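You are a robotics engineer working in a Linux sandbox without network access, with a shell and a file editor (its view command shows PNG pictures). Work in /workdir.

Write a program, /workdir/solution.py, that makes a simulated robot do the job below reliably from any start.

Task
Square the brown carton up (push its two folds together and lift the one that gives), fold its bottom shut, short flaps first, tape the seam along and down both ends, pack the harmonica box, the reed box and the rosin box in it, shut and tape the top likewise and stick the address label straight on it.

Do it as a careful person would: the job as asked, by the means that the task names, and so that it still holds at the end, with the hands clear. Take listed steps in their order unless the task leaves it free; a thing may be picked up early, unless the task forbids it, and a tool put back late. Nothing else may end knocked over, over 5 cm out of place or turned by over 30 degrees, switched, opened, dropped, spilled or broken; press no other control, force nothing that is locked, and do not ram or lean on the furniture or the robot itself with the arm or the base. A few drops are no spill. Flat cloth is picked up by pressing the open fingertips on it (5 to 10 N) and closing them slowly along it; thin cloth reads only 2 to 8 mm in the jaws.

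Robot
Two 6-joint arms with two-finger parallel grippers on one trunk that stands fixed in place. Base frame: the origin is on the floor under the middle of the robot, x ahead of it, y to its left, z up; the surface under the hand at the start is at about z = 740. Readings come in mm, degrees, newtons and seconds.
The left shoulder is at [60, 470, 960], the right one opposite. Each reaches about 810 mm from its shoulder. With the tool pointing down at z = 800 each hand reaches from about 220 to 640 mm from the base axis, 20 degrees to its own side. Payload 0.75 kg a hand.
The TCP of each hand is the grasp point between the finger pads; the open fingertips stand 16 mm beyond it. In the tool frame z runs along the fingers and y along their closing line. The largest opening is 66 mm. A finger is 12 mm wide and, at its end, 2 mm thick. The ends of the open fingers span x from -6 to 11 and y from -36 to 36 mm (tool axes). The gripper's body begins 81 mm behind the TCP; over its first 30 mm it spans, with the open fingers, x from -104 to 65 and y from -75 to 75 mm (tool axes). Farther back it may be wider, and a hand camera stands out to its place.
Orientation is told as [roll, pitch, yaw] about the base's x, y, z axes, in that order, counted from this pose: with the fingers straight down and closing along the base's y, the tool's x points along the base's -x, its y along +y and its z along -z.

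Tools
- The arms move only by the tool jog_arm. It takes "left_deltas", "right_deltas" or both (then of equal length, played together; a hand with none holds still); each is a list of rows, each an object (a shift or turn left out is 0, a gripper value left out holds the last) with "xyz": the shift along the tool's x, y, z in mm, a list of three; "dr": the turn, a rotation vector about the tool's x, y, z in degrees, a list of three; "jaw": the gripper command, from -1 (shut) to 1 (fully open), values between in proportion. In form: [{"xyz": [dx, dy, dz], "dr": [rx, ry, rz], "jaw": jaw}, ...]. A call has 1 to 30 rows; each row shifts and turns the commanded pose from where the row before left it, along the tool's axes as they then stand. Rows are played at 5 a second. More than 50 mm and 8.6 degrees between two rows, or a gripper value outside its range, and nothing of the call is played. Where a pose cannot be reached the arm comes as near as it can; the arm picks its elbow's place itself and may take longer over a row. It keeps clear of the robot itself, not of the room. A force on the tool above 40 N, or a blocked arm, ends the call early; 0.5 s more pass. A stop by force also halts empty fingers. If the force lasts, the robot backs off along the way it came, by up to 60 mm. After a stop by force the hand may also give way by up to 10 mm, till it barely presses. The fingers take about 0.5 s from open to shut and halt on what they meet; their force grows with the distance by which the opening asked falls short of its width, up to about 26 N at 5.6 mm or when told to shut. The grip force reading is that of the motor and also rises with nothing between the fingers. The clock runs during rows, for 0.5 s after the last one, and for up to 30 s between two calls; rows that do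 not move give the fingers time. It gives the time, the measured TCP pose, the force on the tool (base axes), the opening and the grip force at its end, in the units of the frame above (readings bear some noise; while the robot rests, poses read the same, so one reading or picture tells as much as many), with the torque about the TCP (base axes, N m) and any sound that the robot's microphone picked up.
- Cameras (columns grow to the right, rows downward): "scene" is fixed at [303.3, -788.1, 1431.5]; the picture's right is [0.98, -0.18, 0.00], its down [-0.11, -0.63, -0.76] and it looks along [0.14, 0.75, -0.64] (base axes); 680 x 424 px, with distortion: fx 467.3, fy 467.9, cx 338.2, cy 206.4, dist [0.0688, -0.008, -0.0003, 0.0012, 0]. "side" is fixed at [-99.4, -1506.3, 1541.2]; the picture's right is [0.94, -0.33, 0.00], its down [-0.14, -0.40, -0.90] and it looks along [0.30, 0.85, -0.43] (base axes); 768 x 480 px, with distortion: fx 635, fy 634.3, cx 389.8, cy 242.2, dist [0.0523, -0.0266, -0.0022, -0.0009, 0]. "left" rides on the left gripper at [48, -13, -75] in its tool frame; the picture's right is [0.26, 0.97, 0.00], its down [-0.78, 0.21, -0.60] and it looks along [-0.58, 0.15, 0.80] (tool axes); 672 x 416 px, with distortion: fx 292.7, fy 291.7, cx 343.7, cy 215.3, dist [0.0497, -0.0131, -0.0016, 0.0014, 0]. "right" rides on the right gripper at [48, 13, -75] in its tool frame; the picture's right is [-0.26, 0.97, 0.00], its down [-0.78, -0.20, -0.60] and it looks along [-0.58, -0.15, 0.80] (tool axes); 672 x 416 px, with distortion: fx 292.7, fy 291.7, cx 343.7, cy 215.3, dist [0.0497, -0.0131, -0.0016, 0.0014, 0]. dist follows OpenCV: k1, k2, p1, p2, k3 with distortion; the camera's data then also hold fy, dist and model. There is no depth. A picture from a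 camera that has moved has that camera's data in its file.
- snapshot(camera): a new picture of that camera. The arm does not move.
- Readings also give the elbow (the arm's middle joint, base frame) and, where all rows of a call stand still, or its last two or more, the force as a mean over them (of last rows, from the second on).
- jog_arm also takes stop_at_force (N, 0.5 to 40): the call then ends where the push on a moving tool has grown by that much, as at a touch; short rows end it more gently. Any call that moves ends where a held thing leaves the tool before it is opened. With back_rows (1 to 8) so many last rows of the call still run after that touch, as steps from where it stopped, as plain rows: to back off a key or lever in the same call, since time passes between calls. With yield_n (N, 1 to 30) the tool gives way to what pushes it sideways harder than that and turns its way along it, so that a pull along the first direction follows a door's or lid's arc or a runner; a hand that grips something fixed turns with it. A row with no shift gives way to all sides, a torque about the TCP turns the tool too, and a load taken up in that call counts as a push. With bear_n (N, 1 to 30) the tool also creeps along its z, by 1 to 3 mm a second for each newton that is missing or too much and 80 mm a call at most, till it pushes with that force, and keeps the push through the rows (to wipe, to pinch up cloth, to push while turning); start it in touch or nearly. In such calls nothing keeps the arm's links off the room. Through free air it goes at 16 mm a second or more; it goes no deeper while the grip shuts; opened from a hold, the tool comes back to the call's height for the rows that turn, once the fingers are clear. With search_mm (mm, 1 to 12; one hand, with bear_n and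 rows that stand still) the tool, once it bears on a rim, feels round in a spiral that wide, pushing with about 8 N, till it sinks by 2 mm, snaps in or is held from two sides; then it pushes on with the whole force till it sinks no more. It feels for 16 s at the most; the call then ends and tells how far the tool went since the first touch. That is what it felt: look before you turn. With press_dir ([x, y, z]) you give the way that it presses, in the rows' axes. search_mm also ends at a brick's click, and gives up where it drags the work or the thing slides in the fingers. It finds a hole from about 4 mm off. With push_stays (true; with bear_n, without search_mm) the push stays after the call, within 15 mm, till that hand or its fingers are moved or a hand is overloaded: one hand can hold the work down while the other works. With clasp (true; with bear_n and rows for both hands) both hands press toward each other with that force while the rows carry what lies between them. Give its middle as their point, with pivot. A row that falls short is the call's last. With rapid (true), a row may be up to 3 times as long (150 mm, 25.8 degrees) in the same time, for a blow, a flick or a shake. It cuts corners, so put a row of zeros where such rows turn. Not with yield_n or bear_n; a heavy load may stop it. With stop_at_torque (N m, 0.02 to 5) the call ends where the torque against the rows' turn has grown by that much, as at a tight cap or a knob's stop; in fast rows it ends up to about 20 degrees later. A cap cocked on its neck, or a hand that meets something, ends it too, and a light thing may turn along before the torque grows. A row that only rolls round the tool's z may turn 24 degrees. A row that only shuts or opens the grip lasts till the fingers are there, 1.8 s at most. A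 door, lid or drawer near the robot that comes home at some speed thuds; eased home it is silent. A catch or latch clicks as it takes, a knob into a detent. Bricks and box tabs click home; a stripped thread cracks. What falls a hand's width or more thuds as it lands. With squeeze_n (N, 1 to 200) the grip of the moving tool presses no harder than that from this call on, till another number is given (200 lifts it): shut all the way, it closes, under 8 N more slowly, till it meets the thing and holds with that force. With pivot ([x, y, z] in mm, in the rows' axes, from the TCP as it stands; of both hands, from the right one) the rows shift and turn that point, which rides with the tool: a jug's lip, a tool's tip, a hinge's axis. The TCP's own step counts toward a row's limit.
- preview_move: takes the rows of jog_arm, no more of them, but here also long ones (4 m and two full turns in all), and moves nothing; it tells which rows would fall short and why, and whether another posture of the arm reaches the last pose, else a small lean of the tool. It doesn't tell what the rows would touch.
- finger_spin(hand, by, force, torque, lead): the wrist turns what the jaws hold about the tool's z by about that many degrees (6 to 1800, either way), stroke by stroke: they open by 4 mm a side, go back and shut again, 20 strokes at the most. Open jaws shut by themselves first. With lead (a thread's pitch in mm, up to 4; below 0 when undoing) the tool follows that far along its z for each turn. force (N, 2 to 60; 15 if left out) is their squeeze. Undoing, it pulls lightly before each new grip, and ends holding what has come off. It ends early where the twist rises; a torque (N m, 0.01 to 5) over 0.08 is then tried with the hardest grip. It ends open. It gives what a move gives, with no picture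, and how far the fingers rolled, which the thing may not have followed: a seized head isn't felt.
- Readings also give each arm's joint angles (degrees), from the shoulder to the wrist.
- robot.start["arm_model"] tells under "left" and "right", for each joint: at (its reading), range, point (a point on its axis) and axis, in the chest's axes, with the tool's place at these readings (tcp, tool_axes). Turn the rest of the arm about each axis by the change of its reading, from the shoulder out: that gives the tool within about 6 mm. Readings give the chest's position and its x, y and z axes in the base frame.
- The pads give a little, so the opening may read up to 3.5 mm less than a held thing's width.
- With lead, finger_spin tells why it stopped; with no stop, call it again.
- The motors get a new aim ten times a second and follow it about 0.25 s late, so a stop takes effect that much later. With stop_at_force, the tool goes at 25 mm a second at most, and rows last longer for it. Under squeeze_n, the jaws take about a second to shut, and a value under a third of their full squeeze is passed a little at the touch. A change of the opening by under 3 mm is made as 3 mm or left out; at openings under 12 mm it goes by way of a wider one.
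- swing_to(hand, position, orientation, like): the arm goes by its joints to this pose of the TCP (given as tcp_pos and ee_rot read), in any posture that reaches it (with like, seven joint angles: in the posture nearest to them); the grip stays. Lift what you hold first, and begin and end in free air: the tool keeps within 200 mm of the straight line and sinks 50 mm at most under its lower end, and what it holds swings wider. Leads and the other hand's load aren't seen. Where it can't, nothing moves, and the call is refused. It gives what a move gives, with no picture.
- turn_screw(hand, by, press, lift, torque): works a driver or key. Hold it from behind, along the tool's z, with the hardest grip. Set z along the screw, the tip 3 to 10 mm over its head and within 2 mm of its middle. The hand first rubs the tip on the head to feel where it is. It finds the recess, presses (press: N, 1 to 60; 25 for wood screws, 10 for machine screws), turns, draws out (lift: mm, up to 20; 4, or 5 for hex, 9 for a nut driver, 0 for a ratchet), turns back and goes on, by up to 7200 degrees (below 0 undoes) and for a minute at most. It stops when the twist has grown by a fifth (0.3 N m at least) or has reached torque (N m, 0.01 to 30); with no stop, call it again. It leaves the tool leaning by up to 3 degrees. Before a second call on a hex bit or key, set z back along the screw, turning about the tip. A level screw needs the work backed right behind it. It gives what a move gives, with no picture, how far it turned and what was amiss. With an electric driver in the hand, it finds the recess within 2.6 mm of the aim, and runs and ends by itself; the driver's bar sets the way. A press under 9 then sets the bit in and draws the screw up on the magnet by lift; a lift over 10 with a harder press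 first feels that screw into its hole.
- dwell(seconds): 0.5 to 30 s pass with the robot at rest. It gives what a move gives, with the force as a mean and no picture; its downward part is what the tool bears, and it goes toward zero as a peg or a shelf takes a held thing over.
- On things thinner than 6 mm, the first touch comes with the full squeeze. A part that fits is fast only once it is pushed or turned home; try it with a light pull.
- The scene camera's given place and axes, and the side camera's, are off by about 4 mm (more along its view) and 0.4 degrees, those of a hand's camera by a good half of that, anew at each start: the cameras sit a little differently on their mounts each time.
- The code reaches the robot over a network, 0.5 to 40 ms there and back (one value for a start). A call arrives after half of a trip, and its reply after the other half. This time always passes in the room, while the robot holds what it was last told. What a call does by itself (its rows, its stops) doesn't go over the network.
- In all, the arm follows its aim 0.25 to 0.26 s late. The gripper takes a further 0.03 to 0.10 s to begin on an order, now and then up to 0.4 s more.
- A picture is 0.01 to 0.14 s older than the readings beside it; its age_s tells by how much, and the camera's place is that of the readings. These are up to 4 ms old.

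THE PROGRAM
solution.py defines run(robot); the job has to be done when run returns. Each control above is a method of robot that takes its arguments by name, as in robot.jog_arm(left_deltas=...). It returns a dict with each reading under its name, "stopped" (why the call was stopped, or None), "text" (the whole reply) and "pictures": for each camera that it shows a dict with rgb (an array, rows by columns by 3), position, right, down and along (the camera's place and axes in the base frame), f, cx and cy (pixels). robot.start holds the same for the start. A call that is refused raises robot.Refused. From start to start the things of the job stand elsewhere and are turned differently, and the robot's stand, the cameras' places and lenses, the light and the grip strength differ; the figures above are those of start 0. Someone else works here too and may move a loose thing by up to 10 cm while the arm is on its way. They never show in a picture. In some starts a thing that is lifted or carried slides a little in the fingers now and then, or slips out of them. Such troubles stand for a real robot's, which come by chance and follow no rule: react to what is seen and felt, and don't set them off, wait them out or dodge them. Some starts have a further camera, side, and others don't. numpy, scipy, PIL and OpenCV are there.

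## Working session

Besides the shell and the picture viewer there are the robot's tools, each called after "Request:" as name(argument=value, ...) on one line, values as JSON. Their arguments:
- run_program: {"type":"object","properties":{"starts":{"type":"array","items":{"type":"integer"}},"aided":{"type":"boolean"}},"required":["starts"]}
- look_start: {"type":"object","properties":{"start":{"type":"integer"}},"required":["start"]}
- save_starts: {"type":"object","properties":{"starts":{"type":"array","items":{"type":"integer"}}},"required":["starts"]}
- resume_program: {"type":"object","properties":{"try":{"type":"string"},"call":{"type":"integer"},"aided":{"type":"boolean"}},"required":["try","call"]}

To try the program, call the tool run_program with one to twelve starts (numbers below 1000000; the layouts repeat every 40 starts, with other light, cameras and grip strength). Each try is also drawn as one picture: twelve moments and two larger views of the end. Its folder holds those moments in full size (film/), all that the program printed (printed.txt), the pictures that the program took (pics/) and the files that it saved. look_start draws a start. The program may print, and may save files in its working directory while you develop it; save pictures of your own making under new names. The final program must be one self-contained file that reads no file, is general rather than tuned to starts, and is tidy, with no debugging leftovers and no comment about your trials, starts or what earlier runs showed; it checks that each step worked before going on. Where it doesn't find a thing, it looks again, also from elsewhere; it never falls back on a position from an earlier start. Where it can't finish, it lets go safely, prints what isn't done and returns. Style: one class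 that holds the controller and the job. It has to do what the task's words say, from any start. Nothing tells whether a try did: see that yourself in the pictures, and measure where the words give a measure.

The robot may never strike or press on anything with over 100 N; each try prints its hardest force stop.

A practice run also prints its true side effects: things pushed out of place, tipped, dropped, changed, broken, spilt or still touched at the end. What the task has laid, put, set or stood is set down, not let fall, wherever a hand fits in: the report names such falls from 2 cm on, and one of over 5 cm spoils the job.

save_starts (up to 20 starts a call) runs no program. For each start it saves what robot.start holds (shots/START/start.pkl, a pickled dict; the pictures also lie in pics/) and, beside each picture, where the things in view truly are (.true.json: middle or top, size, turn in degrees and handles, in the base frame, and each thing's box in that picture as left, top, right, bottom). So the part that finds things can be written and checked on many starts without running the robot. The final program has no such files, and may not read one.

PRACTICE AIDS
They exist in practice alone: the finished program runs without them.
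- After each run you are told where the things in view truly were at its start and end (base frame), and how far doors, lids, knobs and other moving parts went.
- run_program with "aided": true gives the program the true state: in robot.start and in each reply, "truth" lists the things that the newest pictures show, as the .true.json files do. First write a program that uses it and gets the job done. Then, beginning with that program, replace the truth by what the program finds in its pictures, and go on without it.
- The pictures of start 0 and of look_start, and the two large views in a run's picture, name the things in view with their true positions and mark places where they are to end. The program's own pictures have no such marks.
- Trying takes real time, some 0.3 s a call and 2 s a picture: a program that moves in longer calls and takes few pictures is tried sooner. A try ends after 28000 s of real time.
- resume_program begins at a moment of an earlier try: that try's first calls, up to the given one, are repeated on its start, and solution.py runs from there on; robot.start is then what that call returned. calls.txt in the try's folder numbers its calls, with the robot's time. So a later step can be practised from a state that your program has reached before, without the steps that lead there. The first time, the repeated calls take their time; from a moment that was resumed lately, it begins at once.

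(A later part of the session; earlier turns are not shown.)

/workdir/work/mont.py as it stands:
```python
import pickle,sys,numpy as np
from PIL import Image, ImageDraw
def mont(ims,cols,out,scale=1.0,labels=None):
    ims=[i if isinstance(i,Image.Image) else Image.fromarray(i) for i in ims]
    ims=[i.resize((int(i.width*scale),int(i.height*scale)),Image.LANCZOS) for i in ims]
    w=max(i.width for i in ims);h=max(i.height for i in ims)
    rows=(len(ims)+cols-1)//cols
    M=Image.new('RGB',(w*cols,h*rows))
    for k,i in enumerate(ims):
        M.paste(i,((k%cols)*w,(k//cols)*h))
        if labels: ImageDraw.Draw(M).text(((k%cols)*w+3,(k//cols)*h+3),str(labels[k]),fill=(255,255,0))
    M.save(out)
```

```bash
cd /workdir; cat solution.py; df -h . | tail -1; du -sh runs; ls runs | tail -12; cat work/sec; cat work/film.py; cat work/case.py; pgrep -af mem
```

```text
import os; os.environ['OMP_NUM_THREADS']=os.environ['OPENBLAS_NUM_THREADS']='1'
import sys; sys.path.insert(0,'/workdir/work')
from dev import *
def run(robot):
    Dev(robot).go_on()
/dev/vda        252G  3.3G   78G   5% /
1.6G	runs
055_start61
055_start65
055_start76
055_start79
056_start0
056_start1
056_start13
056_start17
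056_start2
056_start3
056_start5
056_start7
#!/bin/bash
# sec run start pattern : the log sections whose header matches
awk -v p="$3" '/^== /{on=($0~p)} on' /workdir/runs/$1_start$2/log.txt | grep -v "choose" | sed 's/brown carton //g' | awk '/^     carton/{sub(/^ +carton/," |"); printf "%s",$0; next}{printf "\n%s",$0}' | sed 's/\.0\([],) ]\)/\1/g; s/  */ /g' | cut -c1-${4:-220}
import sys,glob,os;sys.path.insert(0,'/workdir/work')
from mont import *
# film.py cam cols scale [crop x0,y0,x1,y1|-] [first:last:step] [run]
run=sys.argv[6] if len(sys.argv)>6 else sorted(glob.glob('/workdir/runs/*'))[-1]
cams=sys.argv[1].split(',')
F=[f for f in sorted(glob.glob(run+'/pics/*.png'),key=lambda f:int(os.path.basename(f).split('_')[0])) if os.path.basename(f)[:-4].split('_')[1] in cams and not os.path.basename(f).startswith('000')]
if len(sys.argv)>5 and sys.argv[5]!='-': F=F[slice(*[int(v) if v else None for v in sys.argv[5].split(':')])]
I=[Image.open(f).convert('RGB') for f in F]
if len(sys.argv)>4 and sys.argv[4]!='-': I=[i.crop([int(v) for v in sys.argv[4].split(',')]) for i in I]
mont(I,int(sys.argv[2]),'/workdir/work/c1.png',float(sys.argv[3]),[os.path.basename(f)[:-4] for f in F])
from dry import *
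from mont import mont
from PIL import Image
def load(run,start,k):
    d=f'/workdir/runs/{run}_start{start}'; c=pickle.load(open(d+'/case%03d.pkl'%k,'rb')); b=Packer(FakeRobot(start%40)); b.__dict__.update(c['cal']); V=[]
    for v in c['views']:
        v=SimpleNamespace(**v)
        snaps=[int(l.split()[0]) for l in open(d+'/calls.txt') if 'snapshot' in l]; pics=[f for f in sorted(glob.glob(d+'/pics/*.png'),key=lambda f:int(f.split('/')[-1].split('_')[0])) if '/000_' not in f]
        k0=min(range(len(snaps)),key=lambda k:abs(snaps[k]-v.n))-(len(snaps)-len(pics))
        for f in [pics[k] for k in sorted(range(len(pics)),key=lambda k:abs(k-k0)) if v.camera in pics[k]]:
            v.rgb=np.array(Image.open(f).convert('RGB'))
            if not hasattr(v,'sum') or v.sum==int(v.rgb.sum()): break
        b.balance(v); V.append(v)
    G=[]
    for g in c['guesses']:
        sh=box_shape(ITEMS[c['name']]) if c['name'] in ITEMS else globals()[g['shape']]; G.append(thing(sh,g['colour'],g['frame'],g['extras']))
    return b,V,G,c
def draw(b,V,scale=1,cols=2,out='/workdir/work/c1.png',crop=0,like=None):
    matches,_,(solids,eyes)=b.debug; ims=[]
    for k in range(len(V)):
        im=V[k].balanced*150 if not like else np.dstack([likeness(V[k],like)*200]*3)
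        im=cv2.resize(np.clip(im,0,255).astype(np.uint8),None,fx=2,fy=2); 
        im[cv2.resize(V[k].hidden,None,fx=2,fy=2)>0,2]+=40
        for s in solids:
            i,j,sh=outline(s,eyes[k],4/V[k].focal[0]); C=np.vstack(s)
            if len(i):
                for u in project(V[k],eyes[k],C[i]+sh*(C[j]-C[i])): cv2.circle(im,tuple(np.clip(2*u+.5,-99,9999).round().astype(int).tolist()),0,(0,255,0),-1)
        for t,v,i,j,sh,px,o in matches:
            if v==k:
                for u in px: cv2.circle(im,tuple((2*u+.5).round().astype(int).tolist()),1,(255,0,255),-1)
        if crop:
            u=np.clip(2*project(V[k],eyes[k],np.vstack(solids[0]).mean(0)[None])[0],crop,np.array(im.shape[1::-1])-crop).astype(int); im=im[u[1]-crop:u[1]+crop,u[0]-crop:u[0]+crop]
        ims.append(im)
    mont(ims,cols,out,scale/2)
if __name__=='__main__':
    b,V,G,c=load(sys.argv[1],int(sys.argv[2]),int(sys.argv[3])); g=G[0]; tf=true_frame(c['truth'],c['name'],g); print(fr(g.frame),g.extras,tf and (fr(tf[0]),tf[1]))
    b.fit([g],V); print(fr(g.frame),g.extras,g.agreement); draw(b,V,float(sys.argv[4]),len(V) if len(V)<4 else 2,crop=int(sys.argv[5]))
```

Request:
run_program(starts=[0,2,3,4,5,6,7,11,13,17], aided=true)

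```text
start 0: the program ran to its end; ended at 1395 s after 755 calls; force stops 0; side effects: none; picture: runs/057_start0/film.png
truly, at the start (base frame, mm): brown carton middle [359.0, -225.0, 742.0], turned -4.0 degrees; harmonica box middle [417.0, 184.0, 755.0], turned -66.0 degrees; brown carton inside top [356.0, -270.0, 828.0], turned -4.0 degrees; reed box middle [359.0, 9.0, 753.0], turned 139.0 degrees; rosin box middle [317.0, 203.0, 754.0], turned 127.0 degrees; address label middle [549.0, 38.0, 815.0], turned -92.0 degrees; brown carton back bottom flap middle [523.0, -329.0, 752.0], turned to 0.0 degrees (shut 90.0, open 0.0); brown carton right bottom flap middle [558.0, -327.0, 745.0], turned to -0.0 degrees (shut 90.0, open 0.0); brown carton front bottom flap middle [353.0, -319.0, 742.0], turned to 0.0 degrees (shut 90.0, open 0.0); brown carton back wall middle [529.0, -235.0, 752.0], turned to 178.0 degrees (shut 90.0, open 0.0); brown carton left bottom flap middle [319.0, -313.0, 749.0], turned to 0.0 degrees (shut 90.0, open 0.0); brown carton left wall middle [324.0, -223.0, 749.0], turned to 2.0 degrees (shut 90.0, open 0.0); label feeder middle [575.0, 37.0, 777.0], turned -92.0 degrees; brown carton left top flap middle [330.0, -133.0, 749.0], turned to 0.0 degrees (shut 90.0, open 0.0); brown carton front top flap middle [365.0, -131.0, 742.0], turned to 0.0 degrees (shut 90.0, open 0.0); brown carton back top flap middle [534.0, -142.0, 752.0], turned to 0.0 degrees (shut 90.0, open 0.0)
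truly, at the end (base frame, mm): brown carton middle [436.0, -48.0, 792.0], turned -81.0 degrees; harmonica box middle [469.0, 289.0, 755.0], turned 0.0 degrees; reed box middle [378.0, -53.0, 759.0], turned 100.0 degrees; rosin box middle [580.0, 280.0, 754.0], turned 1.0 degrees; address label middle [549.0, 38.0, 815.0], turned -92.0 degrees; brown carton left top flap middle [332.0, 55.0, 882.0], turned to 0.4 degrees (shut 90.0, open 0.0); brown carton right top flap middle [369.0, -185.0, 882.0], turned to -0.1 degrees (shut 90.0, open 0.0); brown carton back top flap middle [266.0, -81.0, 886.0], turned to 1.1 degrees (shut 90.0, open 0.0); brown carton left wall middle [332.0, 56.0, 792.0], turned to 88.0 degrees (shut 90.0, open 0.0); brown carton front top flap middle [436.0, -48.0, 886.0], turned to -0.6 degrees (shut 90.0, open 0.0); brown carton right wall middle [369.0, -185.0, 792.0], turned to 88.0 degrees (shut 90.0, open 0.0); brown carton back wall middle [265.0, -81.0, 792.0], turned to 92.0 degrees (shut 90.0, open 0.0); brown carton left bottom flap middle [340.0, 13.0, 745.0], turned to 89.7 degrees (shut 90.0, open 0.0); brown carton right bottom flap middle [361.0, -143.0, 745.0], turned to 89.7 degrees (shut 90.0, open 0.0); brown carton back bottom flap middle [308.0, -74.0, 742.0], turned to 90.0 degrees (shut 90.0, open 0.0)
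truly, parts that move: brown carton back bottom flap turns from 90 (shut) to 0 (open) degrees: 0 at the start, -3.5 to 90.3 on the way, 90 at the end; brown carton right bottom flap turns from 90 (shut) to 0 (open) degrees: -0 at the start, -0.1 to 148.1 on the way, 89.7 at the end; brown carton front bottom flap turns from 90 (shut) to 0 (open) degrees: 0 at the start, 0 to 90.3 on the way, 90 at the end; brown carton back wall turns from 90 (shut) to 0 (open) degrees: 178 at the start, 45 to 178 on the way, 92 at the end; brown carton left bottom flap turns from 90 (shut) to 0 (open) degrees: 0 at the start, 0 to 150.8 on the way, 89.7 at the end; brown carton left wall turns from 90 (shut) to 0 (open) degrees: 2 at the start, 2 to 135 on the way, 88 at the end; brown carton left top flap turns from 90 (shut) to 0 (open) degrees: 0 at the start, 0 to 0.4 on the way, 0.4 at the end; brown carton front top flap turns from 90 (shut) to 0 (open) degrees: 0 at the start, -2.9 to 3.1 on the way, -0.6 at the end
Couldn't tape the bottom: the flaps have sprung open.
Couldn't tape the bottom: the flaps have sprung open.
Couldn't move the carton for work on its top: the flap isn't in the left hand.
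Couldn't pack the harmonica box: no hand finds a way to move the harmonica box.
Couldn't pack the harmonica box: no hand finds a way to move the harmonica box.
Couldn't pack the harmonica box: no hand finds a way to move the harmonica box.
Couldn't pack the harmonica box: no hand finds a way to move the harmonica box.

start 2: the program ran to its end; ended at 898 s after 465 calls; force stops 1, the hardest at 42 N; side effects: post reed is still touched; picture: runs/057_start2/film.png
truly, at the start (base frame, mm): brown carton middle [329.0, -125.0, 742.0], turned -63.0 degrees; harmonica box middle [266.0, 123.0, 755.0], turned 100.0 degrees; brown carton inside top [289.0, -145.0, 828.0], turned -63.0 degrees; reed box middle [372.0, 89.0, 753.0], turned -172.0 degrees; rosin box middle [415.0, 247.0, 754.0], turned 38.0 degrees; address label middle [583.0, 7.0, 815.0], turned -87.0 degrees; brown carton left wall middle [313.0, -93.0, 749.0], turned to 2.0 degrees (shut 90.0, open 0.0); brown carton left bottom flap middle [233.0, -134.0, 749.0], turned to 0.0 degrees (shut 90.0, open 0.0); brown carton front bottom flap middle [245.0, -167.0, 742.0], turned to 0.0 degrees (shut 90.0, open 0.0); brown carton left top flap middle [394.0, -53.0, 749.0], turned to 0.0 degrees (shut 90.0, open 0.0); brown carton front top flap middle [413.0, -82.0, 742.0], turned to 0.0 degrees (shut 90.0, open 0.0); brown carton back wall middle [406.0, -276.0, 752.0], turned to 178.0 degrees (shut 90.0, open 0.0); brown carton back bottom flap middle [322.0, -319.0, 752.0], turned to 0.0 degrees (shut 90.0, open 0.0); brown carton back top flap middle [489.0, -234.0, 752.0], turned to 0.0 degrees (shut 90.0, open 0.0); brown carton right wall middle [421.0, -308.0,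 745.0], turned to 2.0 degrees (shut 90.0, open 0.0); brown carton right bottom flap middle [341.0, -348.0, 745.0], turned to -0.0 degrees (shut 90.0, open 0.0)
truly, at the end (base frame, mm): brown carton middle [416.0, -38.0, 792.0], turned -84.0 degrees; harmonica box middle [520.0, 279.0, 755.0], turned 0.0 degrees; reed box middle [326.0, 291.0, 753.0], turned 6.0 degrees; address label middle [583.0, 7.0, 815.0], turned -87.0 degrees; brown carton left wall middle [316.0, 74.0, 792.0], turned to 90.2 degrees (shut 90.0, open 0.0); brown carton left top flap middle [316.0, 74.0, 882.0], turned to -0.0 degrees (shut 90.0, open 0.0); brown carton left bottom flap middle [320.0, 31.0, 746.0], turned to 90.0 degrees (shut 90.0, open 0.0); brown carton back bottom flap middle [286.0, -52.0, 742.0], turned to 90.2 degrees (shut 90.0, open 0.0); brown carton back wall middle [243.0, -56.0, 792.0], turned to 89.8 degrees (shut 90.0, open 0.0); brown carton front top flap middle [415.0, -38.0, 886.0], turned to 0.4 degrees (shut 90.0, open 0.0); brown carton back top flap middle [244.0, -56.0, 886.0], turned to 1.3 degrees (shut 90.0, open 0.0); label feeder middle [609.0, 8.0, 777.0], turned -87.0 degrees; brown carton right top flap middle [343.0, -168.0, 882.0], turned to 0.0 degrees (shut 90.0, open 0.0)
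truly, parts that move: brown carton left wall turns from 90 (shut) to 0 (open) degrees: 2 at the start, 2 to 135 on the way, 90.2 at the end; brown carton left bottom flap turns from 90 (shut) to 0 (open) degrees: 0 at the start, 0 to 150.8 on the way, 90 at the end; brown carton front bottom flap turns from 90 (shut) to 0 (open) degrees: 0 at the start, 0 to 90.3 on the way, 90.2 at the end; brown carton left top flap turns from 90 (shut) to 0 (open) degrees: 0 at the start, 0 to 0 on the way, -0 at the end; brown carton front top flap turns from 90 (shut) to 0 (open) degrees: 0 at the start, -0.9 to 3.8 on the way, 0.4 at the end; brown carton back wall turns from 90 (shut) to 0 (open) degrees: 178 at the start, 45 to 178 on the way, 89.8 at the end; brown carton back bottom flap turns from 90 (shut) to 0 (open) degrees: 0 at the start, -3.5 to 90.3 on the way, 90.2 at the end; brown carton back top flap turns from 90 (shut) to 0 (open) degrees: 0 at the start, 0 to 2 on the way, 1.3 at the end
Couldn't pack the reed box: a move was stopped: stopped in row 8 (left hand): the held thing left the tool; the commanded pose is now the measured one.

start 3: the program ran to its end; ended at 1495 s after 810 calls; force stops 0; side effects: post label is still touched; picture: runs/057_start3/film.png
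truly, at the start (base frame, mm): brown carton middle [394.0, -198.0, 742.0], turned -75.0 degrees; harmonica box middle [283.0, 15.0, 755.0], turned -73.0 degrees; brown carton inside top [351.0, -210.0, 828.0], turned -75.0 degrees; reed box middle [389.0, 30.0, 753.0], turned 4.0 degrees; rosin box middle [261.0, 135.0, 754.0], turned 133.0 degrees; address label middle [521.0, 46.0, 815.0], turned -89.0 degrees; brown carton back wall middle [437.0, -362.0, 752.0], turned to 178.0 degrees (shut 90.0, open 0.0); label feeder middle [547.0, 46.0, 777.0], turned -89.0 degrees; brown carton back top flap middle [528.0, -338.0, 752.0], turned to 0.0 degrees (shut 90.0, open 0.0); brown carton back bottom flap middle [347.0, -386.0, 752.0], turned to 0.0 degrees (shut 90.0, open 0.0); brown carton right wall middle [446.0, -396.0, 745.0], turned to 2.0 degrees (shut 90.0, open 0.0); brown carton left wall middle [385.0, -164.0, 749.0], turned to 2.0 degrees (shut 90.0, open 0.0); brown carton right top flap middle [533.0, -373.0, 745.0], turned to -0.0 degrees (shut 90.0, open 0.0); brown carton right bottom flap middle [359.0, -419.0, 745.0], turned to -0.0 degrees (shut 90.0, open 0.0); brown carton front top flap middle [484.0, -174.0, 742.0], turned to 0.0 degrees (shut 90.0, open 0.0); brown carton front bottom flap middle [303.0, -222.0, 742.0], turned to 0.0 degrees (shut 90.0, open 0.0)
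truly, at the end (base frame, mm): brown carton middle [446.0, -29.0, 792.0], turned -41.0 degrees; address label middle [337.0, 436.0, 1064.0], turned 0.0 degrees; blue tape gun middle [480.0, -620.0, 769.0], turned 11.0 degrees; brown carton back top flap middle [364.0, -130.0, 843.0], turned to 90.3 degrees (shut 90.0, open 0.0); brown carton right top flap middle [450.0, -148.0, 839.0], turned to 90.0 degrees (shut 90.0, open 0.0); brown carton back wall middle [336.0, -162.0, 792.0], turned to 91.5 degrees (shut 90.0, open 0.0); brown carton right wall middle [483.0, -176.0, 792.0], turned to 88.5 degrees (shut 90.0, open 0.0)
truly, parts that move: brown carton back wall turns from 90 (shut) to 0 (open) degrees: 178 at the start, 45 to 178 on the way, 91.5 at the end; brown carton back top flap turns from 90 (shut) to 0 (open) degrees: 0 at the start, -0.3 to 90.3 on the way, 90.3 at the end; brown carton back bottom flap turns from 90 (shut) to 0 (open) degrees: 0 at the start, -3.6 to 90.3 on the way, 90 at the end; brown carton right wall turns from 90 (shut) to 0 (open) degrees: 2 at the start, 2 to 135 on the way, 88.5 at the end; brown carton left wall turns from 90 (shut) to 0 (open) degrees: 2 at the start, 2 to 135 on the way, 88.5 at the end; brown carton right top flap turns from 90 (shut) to 0 (open) degrees: -0 at the start, -0 to 147.4 on the way, 90 at the end; brown carton right bottom flap turns from 90 (shut) to 0 (open) degrees: -0 at the start, -0 to 147.8 on the way, 89.7 at the end; brown carton front top flap turns from 90 (shut) to 0 (open) degrees: 0 at the start, -1 to 90.3 on the way, 90.3 at the end
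Couldn't tape the top: the carton has moved.

start 4: the program ran to its end; ended at 370 s after 231 calls; force stops 1, the hardest at 40 N; side effects: none; picture: runs/057_start4/film.png
truly, at the start (base frame, mm): brown carton middle [465.0, -217.0, 742.0], turned -82.0 degrees; harmonica box middle [288.0, -7.0, 755.0], turned -101.0 degrees; brown carton inside top [421.0, -223.0, 828.0], turned -82.0 degrees; reed box middle [459.0, 28.0, 753.0], turned 49.0 degrees; rosin box middle [348.0, 186.0, 754.0], turned 13.0 degrees; address label middle [559.0, 66.0, 815.0], turned -87.0 degrees; brown carton left bottom flap middle [371.0, -195.0, 749.0], turned to 0.0 degrees (shut 90.0, open 0.0); brown carton front bottom flap middle [372.0, -230.0, 742.0], turned to 0.0 degrees (shut 90.0, open 0.0); brown carton left wall middle [460.0, -182.0, 749.0], turned to 2.0 degrees (shut 90.0, open 0.0); brown carton back bottom flap middle [396.0, -398.0, 752.0], turned to 0.0 degrees (shut 90.0, open 0.0); brown carton back wall middle [489.0, -385.0, 752.0], turned to 178.0 degrees (shut 90.0, open 0.0); brown carton left top flap middle [549.0, -169.0, 749.0], turned to 0.0 degrees (shut 90.0, open 0.0); brown carton front top flap middle [558.0, -204.0, 742.0], turned to 0.0 degrees (shut 90.0, open 0.0); brown carton right bottom flap middle [405.0, -432.0, 745.0], turned to -0.0 degrees (shut 90.0, open 0.0); brown carton right wall middle [494.0, -420.0, 745.0], turned to 2.0 degrees (shut 90.0, open 0.0); brown carton back top flap middle [582.0, -372.0, 752.0], turned to 0.0 degrees (shut 90.0, open 0.0)
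truly, at the end (base frame, mm): brown carton middle [376.0, -170.0, 742.0], turned -73.0 degrees; harmonica box middle [441.0, 290.0, 755.0], turned -180.0 degrees; brown carton inside top [333.0, -184.0, 828.0], turned -73.0 degrees; reed box middle [320.0, 293.0, 753.0], turned 1.0 degrees; rosin box middle [551.0, 281.0, 754.0], turned 0.0 degrees; address label middle [559.0, 66.0, 815.0], turned -87.0 degrees; brown carton back bottom flap middle [335.0, -356.0, 787.0], turned to 0.1 degrees (shut 90.0, open 0.0); brown carton left bottom flap middle [278.0, -161.0, 767.0], turned to -0.5 degrees (shut 90.0, open 0.0); brown carton right bottom flap middle [350.0, -391.0, 763.0], turned to 0.7 degrees (shut 90.0, open 0.0); brown carton left wall middle [364.0, -134.0, 766.0], turned to 14.2 degrees (shut 90.0, open 0.0); brown carton back wall middle [424.0, -328.0, 787.0], turned to 165.8 degrees (shut 90.0, open 0.0); brown carton front bottom flap middle [286.0, -198.0, 742.0], turned to 0.7 degrees (shut 90.0, open 0.0); brown carton right wall middle [436.0, -364.0, 763.0], turned to 14.2 degrees (shut 90.0, open 0.0); brown carton left top flap middle [450.0, -107.0, 766.0], turned to -0.1 degrees (shut 90.0, open 0.0)
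truly, parts that move: brown carton left bottom flap turns from 90 (shut) to 0 (open) degrees: 0 at the start, -0.5 to 0 on the way, -0.5 at the end; brown carton front bottom flap turns from 90 (shut) to 0 (open) degrees: 0 at the start, 0 to 0.7 on the way, 0.7 at the end; brown carton left wall turns from 90 (shut) to 0 (open) degrees: 2 at the start, 2 to 70.7 on the way, 14.2 at the end; brown carton back bottom flap turns from 90 (shut) to 0 (open) degrees: 0 at the start, 0 to 0.1 on the way, 0.1 at the end; brown carton back wall turns from 90 (shut) to 0 (open) degrees: 178 at the start, 109.3 to 178 on the way, 165.8 at the end; brown carton left top flap turns from 90 (shut) to 0 (open) degrees: 0 at the start, -0.2 to 0 on the way, -0.1 at the end; brown carton front top flap turns from 90 (shut) to 0 (open) degrees: 0 at the start, 0 to 0.8 on the way, 0.8 at the end; brown carton right bottom flap turns from 90 (shut) to 0 (open) degrees: -0 at the start, -0 to 0.7 on the way, 0.7 at the end
Couldn't square the carton: a move was stopped: stopped in row 4 (left hand): the force on the tool passed its limit at 40 N (the readings are from after the stop); the commanded pose is now the measured one.
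Couldn't square the carton: there is no room or reach for the next move.
Couldn't square the carton: there is no room or reach for the next move.
Couldn't square the carton: there is no room or reach for the next move.

start 5: the program ran to its end; ended at 2032 s after 1103 calls; force stops 0; side effects: none; picture: runs/057_start5/film.png
truly, at the start (base frame, mm): brown carton middle [420.0, -201.0, 742.0], turned -107.0 degrees; harmonica box middle [273.0, 60.0, 755.0], turned -112.0 degrees; brown carton inside top [378.0, -188.0, 828.0], turned -107.0 degrees; reed box middle [393.0, 18.0, 753.0], turned -51.0 degrees; rosin box middle [438.0, 209.0, 754.0], turned -176.0 degrees; address label middle [500.0, 21.0, 815.0], turned -90.0 degrees; brown carton left bottom flap middle [345.0, -141.0, 749.0], turned to 0.0 degrees (shut 90.0, open 0.0); brown carton front bottom flap middle [331.0, -173.0, 742.0], turned to 0.0 degrees (shut 90.0, open 0.0); brown carton left wall middle [431.0, -168.0, 749.0], turned to 2.0 degrees (shut 90.0, open 0.0); brown carton back bottom flap middle [280.0, -335.0, 752.0], turned to 0.0 degrees (shut 90.0, open 0.0); brown carton back wall middle [369.0, -364.0, 752.0], turned to 178.0 degrees (shut 90.0, open 0.0); brown carton left top flap middle [517.0, -195.0, 749.0], turned to 0.0 degrees (shut 90.0, open 0.0); brown carton front top flap middle [510.0, -230.0, 742.0], turned to 0.0 degrees (shut 90.0, open 0.0); label feeder middle [526.0, 21.0, 777.0], turned -90.0 degrees; brown carton back top flap middle [459.0, -392.0, 752.0], turned to 0.0 degrees (shut 90.0, open 0.0); carton leaflet middle [700.0, -280.0, 873.0], turned -101.0 degrees
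truly, at the end (base frame, mm): brown carton middle [450.0, -61.0, 792.0], turned -44.0 degrees; harmonica box middle [367.0, -147.0, 762.0], turned 134.0 degrees; reed box middle [411.0, -105.0, 760.0], turned -44.0 degrees; rosin box middle [387.0, -122.0, 790.0], turned 134.0 degrees; address label middle [500.0, 21.0, 815.0], turned -90.0 degrees; brown carton back top flap middle [354.0, -164.0, 871.0], turned to 50.1 degrees (shut 90.0, open 0.0); brown carton left top flap middle [334.0, -70.0, 840.0], turned to 89.3 degrees (shut 90.0, open 0.0); brown carton front top flap middle [426.0, -86.0, 869.0], turned to 53.5 degrees (shut 90.0, open 0.0); brown carton left wall middle [303.0, -40.0, 792.0], turned to 89.4 degrees (shut 90.0, open 0.0); brown carton back wall middle [331.0, -188.0, 792.0], turned to 90.6 degrees (shut 90.0, open 0.0); brown carton right top flap middle [447.0, -179.0, 840.0], turned to 88.6 degrees (shut 90.0, open 0.0); brown carton right wall middle [478.0, -209.0, 792.0], turned to 89.4 degrees (shut 90.0, open 0.0)
truly, parts that move: brown carton left bottom flap turns from 90 (shut) to 0 (open) degrees: 0 at the start, 0 to 150.1 on the way, 89.7 at the end; brown carton front bottom flap turns from 90 (shut) to 0 (open) degrees: 0 at the start, 0 to 90.3 on the way, 90 at the end; brown carton left wall turns from 90 (shut) to 0 (open) degrees: 2 at the start, 2 to 135 on the way, 89.4 at the end; brown carton back bottom flap turns from 90 (shut) to 0 (open) degrees: 0 at the start, -4.2 to 90.3 on the way, 90 at the end; brown carton back wall turns from 90 (shut) to 0 (open) degrees: 178 at the start, 45 to 178 on the way, 90.6 at the end; brown carton left top flap turns from 90 (shut) to 0 (open) degrees: 0 at the start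, 0 to 148.2 on the way, 89.3 at the end; brown carton front top flap turns from 90 (shut) to 0 (open) degrees: 0 at the start, -1.5 to 90.5 on the way, 53.5 at the end; brown carton back top flap turns from 90 (shut) to 0 (open) degrees: 0 at the start, 0 to 90.4 on the way, 50.1 at the end
Couldn't tape the bottom: the carton has moved.
Couldn't tape the bottom: the flaps have sprung open.
Couldn't tape the top: the flaps have sprung open.
Couldn't tape the top: the flaps have sprung open.
Couldn't tape the top: the flaps have sprung open.
Couldn't tape the top: the flaps have sprung open.

start 6: the program ran to its end; ended at 1553 s after 848 calls; force stops 0; side effects: none; picture: runs/057_start6/film.png
truly, at the start (base frame, mm): brown carton middle [393.0, -133.0, 742.0], turned -95.0 degrees; harmonica box middle [253.0, 93.0, 755.0], turned -53.0 degrees; brown carton inside top [349.0, -130.0, 828.0], turned -95.0 degrees; reed box middle [359.0, 289.0, 753.0], turned 78.0 degrees; rosin box middle [255.0, 250.0, 754.0], turned -50.0 degrees; address label middle [470.0, 120.0, 815.0], turned -90.0 degrees; brown carton left bottom flap middle [306.0, -91.0, 749.0], turned to 0.0 degrees (shut 90.0, open 0.0); brown carton front bottom flap middle [299.0, -126.0, 742.0], turned to 0.0 degrees (shut 90.0, open 0.0); label feeder middle [496.0, 120.0, 777.0], turned -90.0 degrees; brown carton left wall middle [396.0, -98.0, 749.0], turned to 2.0 degrees (shut 90.0, open 0.0); brown carton back bottom flap middle [286.0, -295.0, 752.0], turned to 0.0 degrees (shut 90.0, open 0.0); brown carton left top flap middle [486.0, -106.0, 749.0], turned to 0.0 degrees (shut 90.0, open 0.0); brown carton back wall middle [379.0, -303.0, 752.0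], turned to 178.0 degrees (shut 90.0, open 0.0); brown carton right bottom flap middle [287.0, -330.0, 745.0], turned to -0.0 degrees (shut 90.0, open 0.0); brown carton front top flap middle [487.0, -141.0, 742.0], turned to 0.0 degrees (shut 90.0, open 0.0); brown carton right wall middle [376.0, -338.0, 745.0], turned to 2.0 degrees (shut 90.0, open 0.0)
truly, at the end (base frame, mm): brown carton middle [440.0, -7.0, 792.0], turned -35.0 degrees; address label middle [410.0, -40.0, 845.0], turned -122.0 degrees; blue tape gun middle [362.0, -534.0, 769.0], turned 10.0 degrees; brown carton back top flap middle [370.0, -117.0, 843.0], turned to 90.3 degrees (shut 90.0, open 0.0); brown carton back wall middle [345.0, -153.0, 792.0], turned to 91.7 degrees (shut 90.0, open 0.0); brown carton right top flap middle [456.0, -126.0, 839.0], turned to 90.0 degrees (shut 90.0, open 0.0)
truly, parts that move: brown carton left bottom flap turns from 90 (shut) to 0 (open) degrees: 0 at the start, 0 to 146.1 on the way, 89.8 at the end; brown carton front bottom flap turns from 90 (shut) to 0 (open) degrees: 0 at the start, 0 to 90.3 on the way, 90 at the end; brown carton left wall turns from 90 (shut) to 0 (open) degrees: 2 at the start, 2 to 135 on the way, 88.3 at the end; brown carton back bottom flap turns from 90 (shut) to 0 (open) degrees: 0 at the start, -3.9 to 90.3 on the way, 90 at the end; brown carton left top flap turns from 90 (shut) to 0 (open) degrees: 0 at the start, 0 to 146.7 on the way, 90 at the end; brown carton back wall turns from 90 (shut) to 0 (open) degrees: 178 at the start, 45 to 178 on the way, 91.7 at the end; brown carton right bottom flap turns from 90 (shut) to 0 (open) degrees: -0 at the start, -0 to 150.7 on the way, 89.7 at the end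; brown carton front top flap turns from 90 (shut) to 0 (open) degrees: 0 at the start, -1.4 to 90.3 on the way, 90.3 at the end
Couldn't tape the top: the carton has moved.

start 7: the program ran to its end; ended at 1884 s after 1066 calls; force stops 0; side effects: none; picture: runs/057_start7/film.png
truly, at the start (base frame, mm): brown carton middle [390.0, -241.0, 742.0], turned -96.0 degrees; harmonica box middle [378.0, -39.0, 755.0], turned 162.0 degrees; brown carton inside top [345.0, -237.0, 828.0], turned -96.0 degrees; reed box middle [315.0, 169.0, 753.0], turned 151.0 degrees; rosin box middle [450.0, 76.0, 754.0], turned -164.0 degrees; address label middle [586.0, 23.0, 815.0], turned -111.0 degrees; brown carton left wall middle [394.0, -206.0, 749.0], turned to 2.0 degrees (shut 90.0, open 0.0); brown carton left bottom flap middle [304.0, -197.0, 749.0], turned to 0.0 degrees (shut 90.0, open 0.0); brown carton front bottom flap middle [296.0, -231.0, 742.0], turned to 0.0 degrees (shut 90.0, open 0.0); brown carton left top flap middle [483.0, -216.0, 749.0], turned to 0.0 degrees (shut 90.0, open 0.0); brown carton front top flap middle [483.0, -251.0, 742.0], turned to 0.0 degrees (shut 90.0, open 0.0); brown carton back wall middle [372.0, -410.0, 752.0], turned to 178.0 degrees (shut 90.0, open 0.0); brown carton back bottom flap middle [278.0, -400.0, 752.0], turned to 0.0 degrees (shut 90.0, open 0.0); brown carton back top flap middle [465.0, -420.0, 752.0], turned to 0.0 degrees (shut 90.0, open 0.0); brown carton right wall middle [368.0, -445.0, 745.0], turned to 2.0 degrees (shut 90.0, open 0.0); brown carton right bottom flap middle [278.0, -436.0, 745.0], turned to -0.0 degrees (shut 90.0, open 0.0)
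truly, at the end (base frame, mm): brown carton middle [423.0, -16.0, 792.0], turned -56.0 degrees; address label middle [311.0, -89.0, 845.0], turned -146.0 degrees; brown carton right top flap middle [395.0, -130.0, 839.0], turned to 90.1 degrees (shut 90.0, open 0.0); brown carton right wall middle [419.0, -166.0, 792.0], turned to 89.7 degrees (shut 90.0, open 0.0)
truly, parts that move: brown carton left wall turns from 90 (shut) to 0 (open) degrees: 2 at the start, 2 to 135 on the way, 89.7 at the end; brown carton left bottom flap turns from 90 (shut) to 0 (open) degrees: 0 at the start, 0 to 148.7 on the way, 89.7 at the end; brown carton front bottom flap turns from 90 (shut) to 0 (open) degrees: 0 at the start, 0 to 90.3 on the way, 90 at the end; brown carton left top flap turns from 90 (shut) to 0 (open) degrees: 0 at the start, 0 to 148.5 on the way, 90.1 at the end; brown carton front top flap turns from 90 (shut) to 0 (open) degrees: 0 at the start, -1.8 to 90.3 on the way, 90.3 at the end; brown carton back wall turns from 90 (shut) to 0 (open) degrees: 178 at the start, 45 to 178 on the way, 90.3 at the end; brown carton back bottom flap turns from 90 (shut) to 0 (open) degrees: 0 at the start, -4.3 to 90.3 on the way, 90 at the end; brown carton back top flap turns from 90 (shut) to 0 (open) degrees: 0 at the start, -1 to 90.3 on the way, 90.3 at the end
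Couldn't tape the bottom: the carton has moved.
Couldn't tape the bottom: the carton has moved.
Couldn't tape the bottom: the flaps have sprung open.
Couldn't tape the top: the carton has moved.
Couldn't tape the top: the carton has moved.

start 11: the program ran to its end; ended at 1534 s after 852 calls; force stops 0; side effects: none; picture: runs/057_start11/film.png
truly, at the start (base frame, mm): brown carton middle [352.0, -204.0, 742.0], turned -68.0 degrees; harmonica box middle [310.0, 237.0, 755.0], turned 143.0 degrees; brown carton inside top [311.0, -221.0, 828.0], turned -68.0 degrees; reed box middle [352.0, 98.0, 753.0], turned -104.0 degrees; rosin box middle [500.0, 210.0, 754.0], turned 110.0 degrees; address label middle [594.0, -19.0, 815.0], turned -91.0 degrees; brown carton back wall middle [417.0, -361.0, 752.0], turned to 178.0 degrees (shut 90.0, open 0.0); brown carton back top flap middle [504.0, -326.0, 752.0], turned to 0.0 degrees (shut 90.0, open 0.0); brown carton left wall middle [339.0, -172.0, 749.0], turned to 2.0 degrees (shut 90.0, open 0.0); brown carton front top flap middle [439.0, -168.0, 742.0], turned to 0.0 degrees (shut 90.0, open 0.0); brown carton left top flap middle [422.0, -137.0, 749.0], turned to 0.0 degrees (shut 90.0, open 0.0); brown carton right wall middle [430.0, -394.0, 745.0], turned to 2.0 degrees (shut 90.0, open 0.0); brown carton back bottom flap middle [330.0, -397.0, 752.0], turned to 0.0 degrees (shut 90.0, open 0.0); brown carton right top flap middle [513.0, -360.0, 745.0], turned to -0.0 degrees (shut 90.0, open 0.0); brown carton front bottom flap middle [265.0, -240.0, 742.0], turned to 0.0 degrees (shut 90.0, open 0.0); brown carton left bottom flap middle [256.0, -206.0, 749.0], turned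 to 0.0 degrees (shut 90.0, open 0.0)
truly, at the end (base frame, mm): brown carton middle [442.0, -52.0, 792.0], turned -46.0 degrees; reed box middle [404.0, -92.0, 760.0], turned -46.0 degrees; rosin box middle [377.0, -117.0, 790.0], turned 134.0 degrees; address label middle [594.0, -19.0, 815.0], turned -91.0 degrees; brown carton left top flap middle [327.0, -58.0, 838.0], turned to 91.1 degrees (shut 90.0, open 0.0); brown carton left wall middle [296.0, -27.0, 792.0], turned to 88.3 degrees (shut 90.0, open 0.0); brown carton back top flap middle [346.0, -153.0, 869.0], turned to 53.4 degrees (shut 90.0, open 0.0); brown carton front top flap middle [417.0, -77.0, 869.0], turned to 53.5 degrees (shut 90.0, open 0.0); brown carton back wall middle [321.0, -177.0, 792.0], turned to 91.7 degrees (shut 90.0, open 0.0); brown carton right top flap middle [436.0, -172.0, 840.0], turned to 88.7 degrees (shut 90.0, open 0.0); brown carton right wall middle [466.0, -202.0, 792.0], turned to 88.3 degrees (shut 90.0, open 0.0); brown carton back bottom flap middle [352.0, -147.0, 742.0], turned to 90.0 degrees (shut 90.0, open 0.0)
truly, parts that move: brown carton back wall turns from 90 (shut) to 0 (open) degrees: 178 at the start, 45 to 178 on the way, 91.7 at the end; brown carton back top flap turns from 90 (shut) to 0 (open) degrees: 0 at the start, 0 to 90.3 on the way, 53.4 at the end; brown carton left wall turns from 90 (shut) to 0 (open) degrees: 2 at the start, 2 to 135 on the way, 88.3 at the end; brown carton front top flap turns from 90 (shut) to 0 (open) degrees: 0 at the start, -1.5 to 90.3 on the way, 53.5 at the end; brown carton left top flap turns from 90 (shut) to 0 (open) degrees: 0 at the start, 0 to 150.2 on the way, 91.1 at the end; brown carton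 right wall turns from 90 (shut) to 0 (open) degrees: 2 at the start, 2 to 135 on the way, 88.3 at the end; brown carton back bottom flap turns from 90 (shut) to 0 (open) degrees: 0 at the start, -3.8 to 90.3 on the way, 90 at the end; brown carton right top flap turns from 90 (shut) to 0 (open) degrees: -0 at the start, -0 to 146.8 on the way, 88.7 at the end
Couldn't tape the top: the carton has moved.
Couldn't tape the top: the flaps have sprung open.
Couldn't tape the top: the carton has moved.
Couldn't tape the top: the carton has moved.

start 13: the program ran to its end; ended at 376 s after 232 calls; force stops 1, the hardest at 40 N; side effects: none; picture: runs/057_start13/film.png
truly, at the start (base frame, mm): brown carton middle [449.0, -222.0, 742.0], turned -77.0 degrees; harmonica box middle [491.0, 194.0, 755.0], turned -170.0 degrees; brown carton inside top [405.0, -233.0, 828.0], turned -77.0 degrees; reed box middle [360.0, 1.0, 753.0], turned -39.0 degrees; rosin box middle [331.0, 104.0, 754.0], turned 59.0 degrees; address label middle [564.0, 47.0, 815.0], turned -75.0 degrees; brown carton left bottom flap middle [353.0, -209.0, 749.0], turned to 0.0 degrees (shut 90.0, open 0.0); brown carton front bottom flap middle [357.0, -244.0, 742.0], turned to 0.0 degrees (shut 90.0, open 0.0); label feeder middle [590.0, 54.0, 777.0], turned -75.0 degrees; brown carton left wall middle [440.0, -188.0, 749.0], turned to 2.0 degrees (shut 90.0, open 0.0); brown carton back bottom flap middle [397.0, -409.0, 752.0], turned to 0.0 degrees (shut 90.0, open 0.0); brown carton left top flap middle [528.0, -167.0, 749.0], turned to 0.0 degrees (shut 90.0, open 0.0); brown carton back wall middle [488.0, -387.0, 752.0], turned to 178.0 degrees (shut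 90.0, open 0.0); brown carton front top flap middle [540.0, -200.0, 742.0], turned to 0.0 degrees (shut 90.0, open 0.0); brown carton right bottom flap middle [409.0, -443.0, 745.0], turned to -0.0 degrees (shut 90.0, open 0.0); brown carton back top flap middle [580.0, -366.0, 752.0], turned to 0.0 degrees (shut 90.0, open 0.0)
truly, at the end (base frame, mm): brown carton middle [374.0, -118.0, 742.0], turned -58.0 degrees; harmonica box middle [453.0, 291.0, 755.0], turned 0.0 degrees; brown carton inside top [336.0, -142.0, 828.0], turned -58.0 degrees; reed box middle [337.0, 289.0, 753.0], turned -180.0 degrees; rosin box middle [558.0, 280.0, 754.0], turned 180.0 degrees; address label middle [564.0, 47.0, 815.0], turned -75.0 degrees; brown carton back bottom flap middle [381.0, -308.0, 788.0], turned to 0.0 degrees (shut 90.0, open 0.0); brown carton left bottom flap middle [278.0, -133.0, 767.0], turned to -0.6 degrees (shut 90.0, open 0.0); brown carton left wall middle [354.0, -86.0, 767.0], turned to 14.5 degrees (shut 90.0, open 0.0); brown carton right bottom flap middle [405.0, -338.0, 764.0], turned to 0.7 degrees (shut 90.0, open 0.0); brown carton back wall middle [461.0, -258.0, 788.0], turned to 165.5 degrees (shut 90.0, open 0.0); brown carton front bottom flap middle [295.0, -168.0, 742.0], turned to 0.7 degrees (shut 90.0, open 0.0); brown carton left top flap middle [431.0, -38.0, 767.0], turned to 0.1 degrees (shut 90.0, open 0.0)
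truly, parts that move: brown carton left bottom flap turns from 90 (shut) to 0 (open) degrees: 0 at the start, -0.6 to 0 on the way, -0.6 at the end; brown carton front bottom flap turns from 90 (shut) to 0 (open) degrees: 0 at the start, 0 to 0.7 on the way, 0.7 at the end; brown carton left wall turns from 90 (shut) to 0 (open) degrees: 2 at the start, 2 to 71 on the way, 14.5 at the end; brown carton back bottom flap turns from 90 (shut) to 0 (open) degrees: 0 at the start, 0 to 0 on the way, 0 at the end; brown carton left top flap turns from 90 (shut) to 0 (open) degrees: 0 at the start, 0 to 0.1 on the way, 0.1 at the end; brown carton back wall turns from 90 (shut) to 0 (open) degrees: 178 at the start, 109 to 178 on the way, 165.5 at the end; brown carton front top flap turns from 90 (shut) to 0 (open) degrees: 0 at the start, 0 to 0.7 on the way, 0.6 at the end; brown carton right bottom flap turns from 90 (shut) to 0 (open) degrees: -0 at the start, -0 to 0.7 on the way, 0.7 at the end
Couldn't square the carton: a move was stopped: stopped in row 4 (left hand): the force on the tool passed its limit at 40 N (the readings are from after the stop); the commanded pose is now the measured one.
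Couldn't square the carton: there is no room or reach for the next move.
Couldn't square the carton: there is no room or reach for the next move.
Couldn't square the carton: there is no room or reach for the next move.

start 17: the program ran to its end; ended at 1857 s after 1056 calls; force stops 0; side effects: none; picture: runs/057_start17/film.png
truly, at the start (base frame, mm): brown carton middle [442.0, -244.0, 742.0], turned -92.0 degrees; harmonica box middle [339.0, 100.0, 755.0], turned -163.0 degrees; brown carton inside top [397.0, -242.0, 828.0], turned -92.0 degrees; reed box middle [351.0, -52.0, 753.0], turned 53.0 degrees; rosin box middle [450.0, 119.0, 754.0], turned -91.0 degrees; address label middle [553.0, 40.0, 815.0], turned -84.0 degrees; brown carton back wall middle [435.0, -414.0, 752.0], turned to 178.0 degrees (shut 90.0, open 0.0); brown carton back bottom flap middle [341.0, -410.0, 752.0], turned to 0.0 degrees (shut 90.0, open 0.0); brown carton right wall middle [433.0, -449.0, 745.0], turned to 2.0 degrees (shut 90.0, open 0.0); brown carton right bottom flap middle [343.0, -445.0, 745.0], turned to -0.0 degrees (shut 90.0, open 0.0); brown carton back top flap middle [528.0, -418.0, 752.0], turned to 0.0 degrees (shut 90.0, open 0.0); label feeder middle [579.0, 43.0, 777.0], turned -84.0 degrees; brown carton right top flap middle [523.0, -453.0, 745.0], turned to -0.0 degrees (shut 90.0, open 0.0); brown carton front bottom flap middle [348.0, -240.0, 742.0], turned to 0.0 degrees (shut 90.0, open 0.0); brown carton left wall middle [443.0, -209.0, 749.0], turned to 2.0 degrees (shut 90.0, open 0.0); brown carton left bottom flap middle [353.0, -205.0, 749.0], turned to 0.0 degrees (shut 90.0, open 0.0)
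truly, at the end (base frame, mm): brown carton middle [399.0, 23.0, 792.0], turned -26.0 degrees; address label middle [378.0, -14.0, 845.0], turned -114.0 degrees; blue tape gun middle [434.0, -654.0, 769.0], turned 6.0 degrees
truly, parts that move: brown carton back wall turns from 90 (shut) to 0 (open) degrees: 178 at the start, 45 to 178 on the way, 91.5 at the end; brown carton back bottom flap turns from 90 (shut) to 0 (open) degrees: 0 at the start, -4.4 to 90.3 on the way, 90 at the end; brown carton right wall turns from 90 (shut) to 0 (open) degrees: 2 at the start, 2 to 135 on the way, 88.5 at the end; brown carton right bottom flap turns from 90 (shut) to 0 (open) degrees: -0 at the start, -0 to 146.9 on the way, 89.7 at the end; brown carton back top flap turns from 90 (shut) to 0 (open) degrees: 0 at the start, -0.7 to 90.3 on the way, 90.3 at the end; brown carton right top flap turns from 90 (shut) to 0 (open) degrees: -0 at the start, -0 to 147.2 on the way, 90 at the end; brown carton front bottom flap turns from 90 (shut) to 0 (open) degrees: 0 at the start, -1.5 to 90.3 on the way, 90 at the end; brown carton left wall turns from 90 (shut) to 0 (open) degrees: 2 at the start, 2 to 135 on the way, 88.5 at the end
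Couldn't tape the bottom: a move was stopped: stopped in row 18 (right hand): the held thing left the tool; the commanded pose is now the measured one.
Couldn't tape the bottom: the gun has moved.
Couldn't tape the top: the carton has moved.
Couldn't tape the top: the flaps have sprung open.
```

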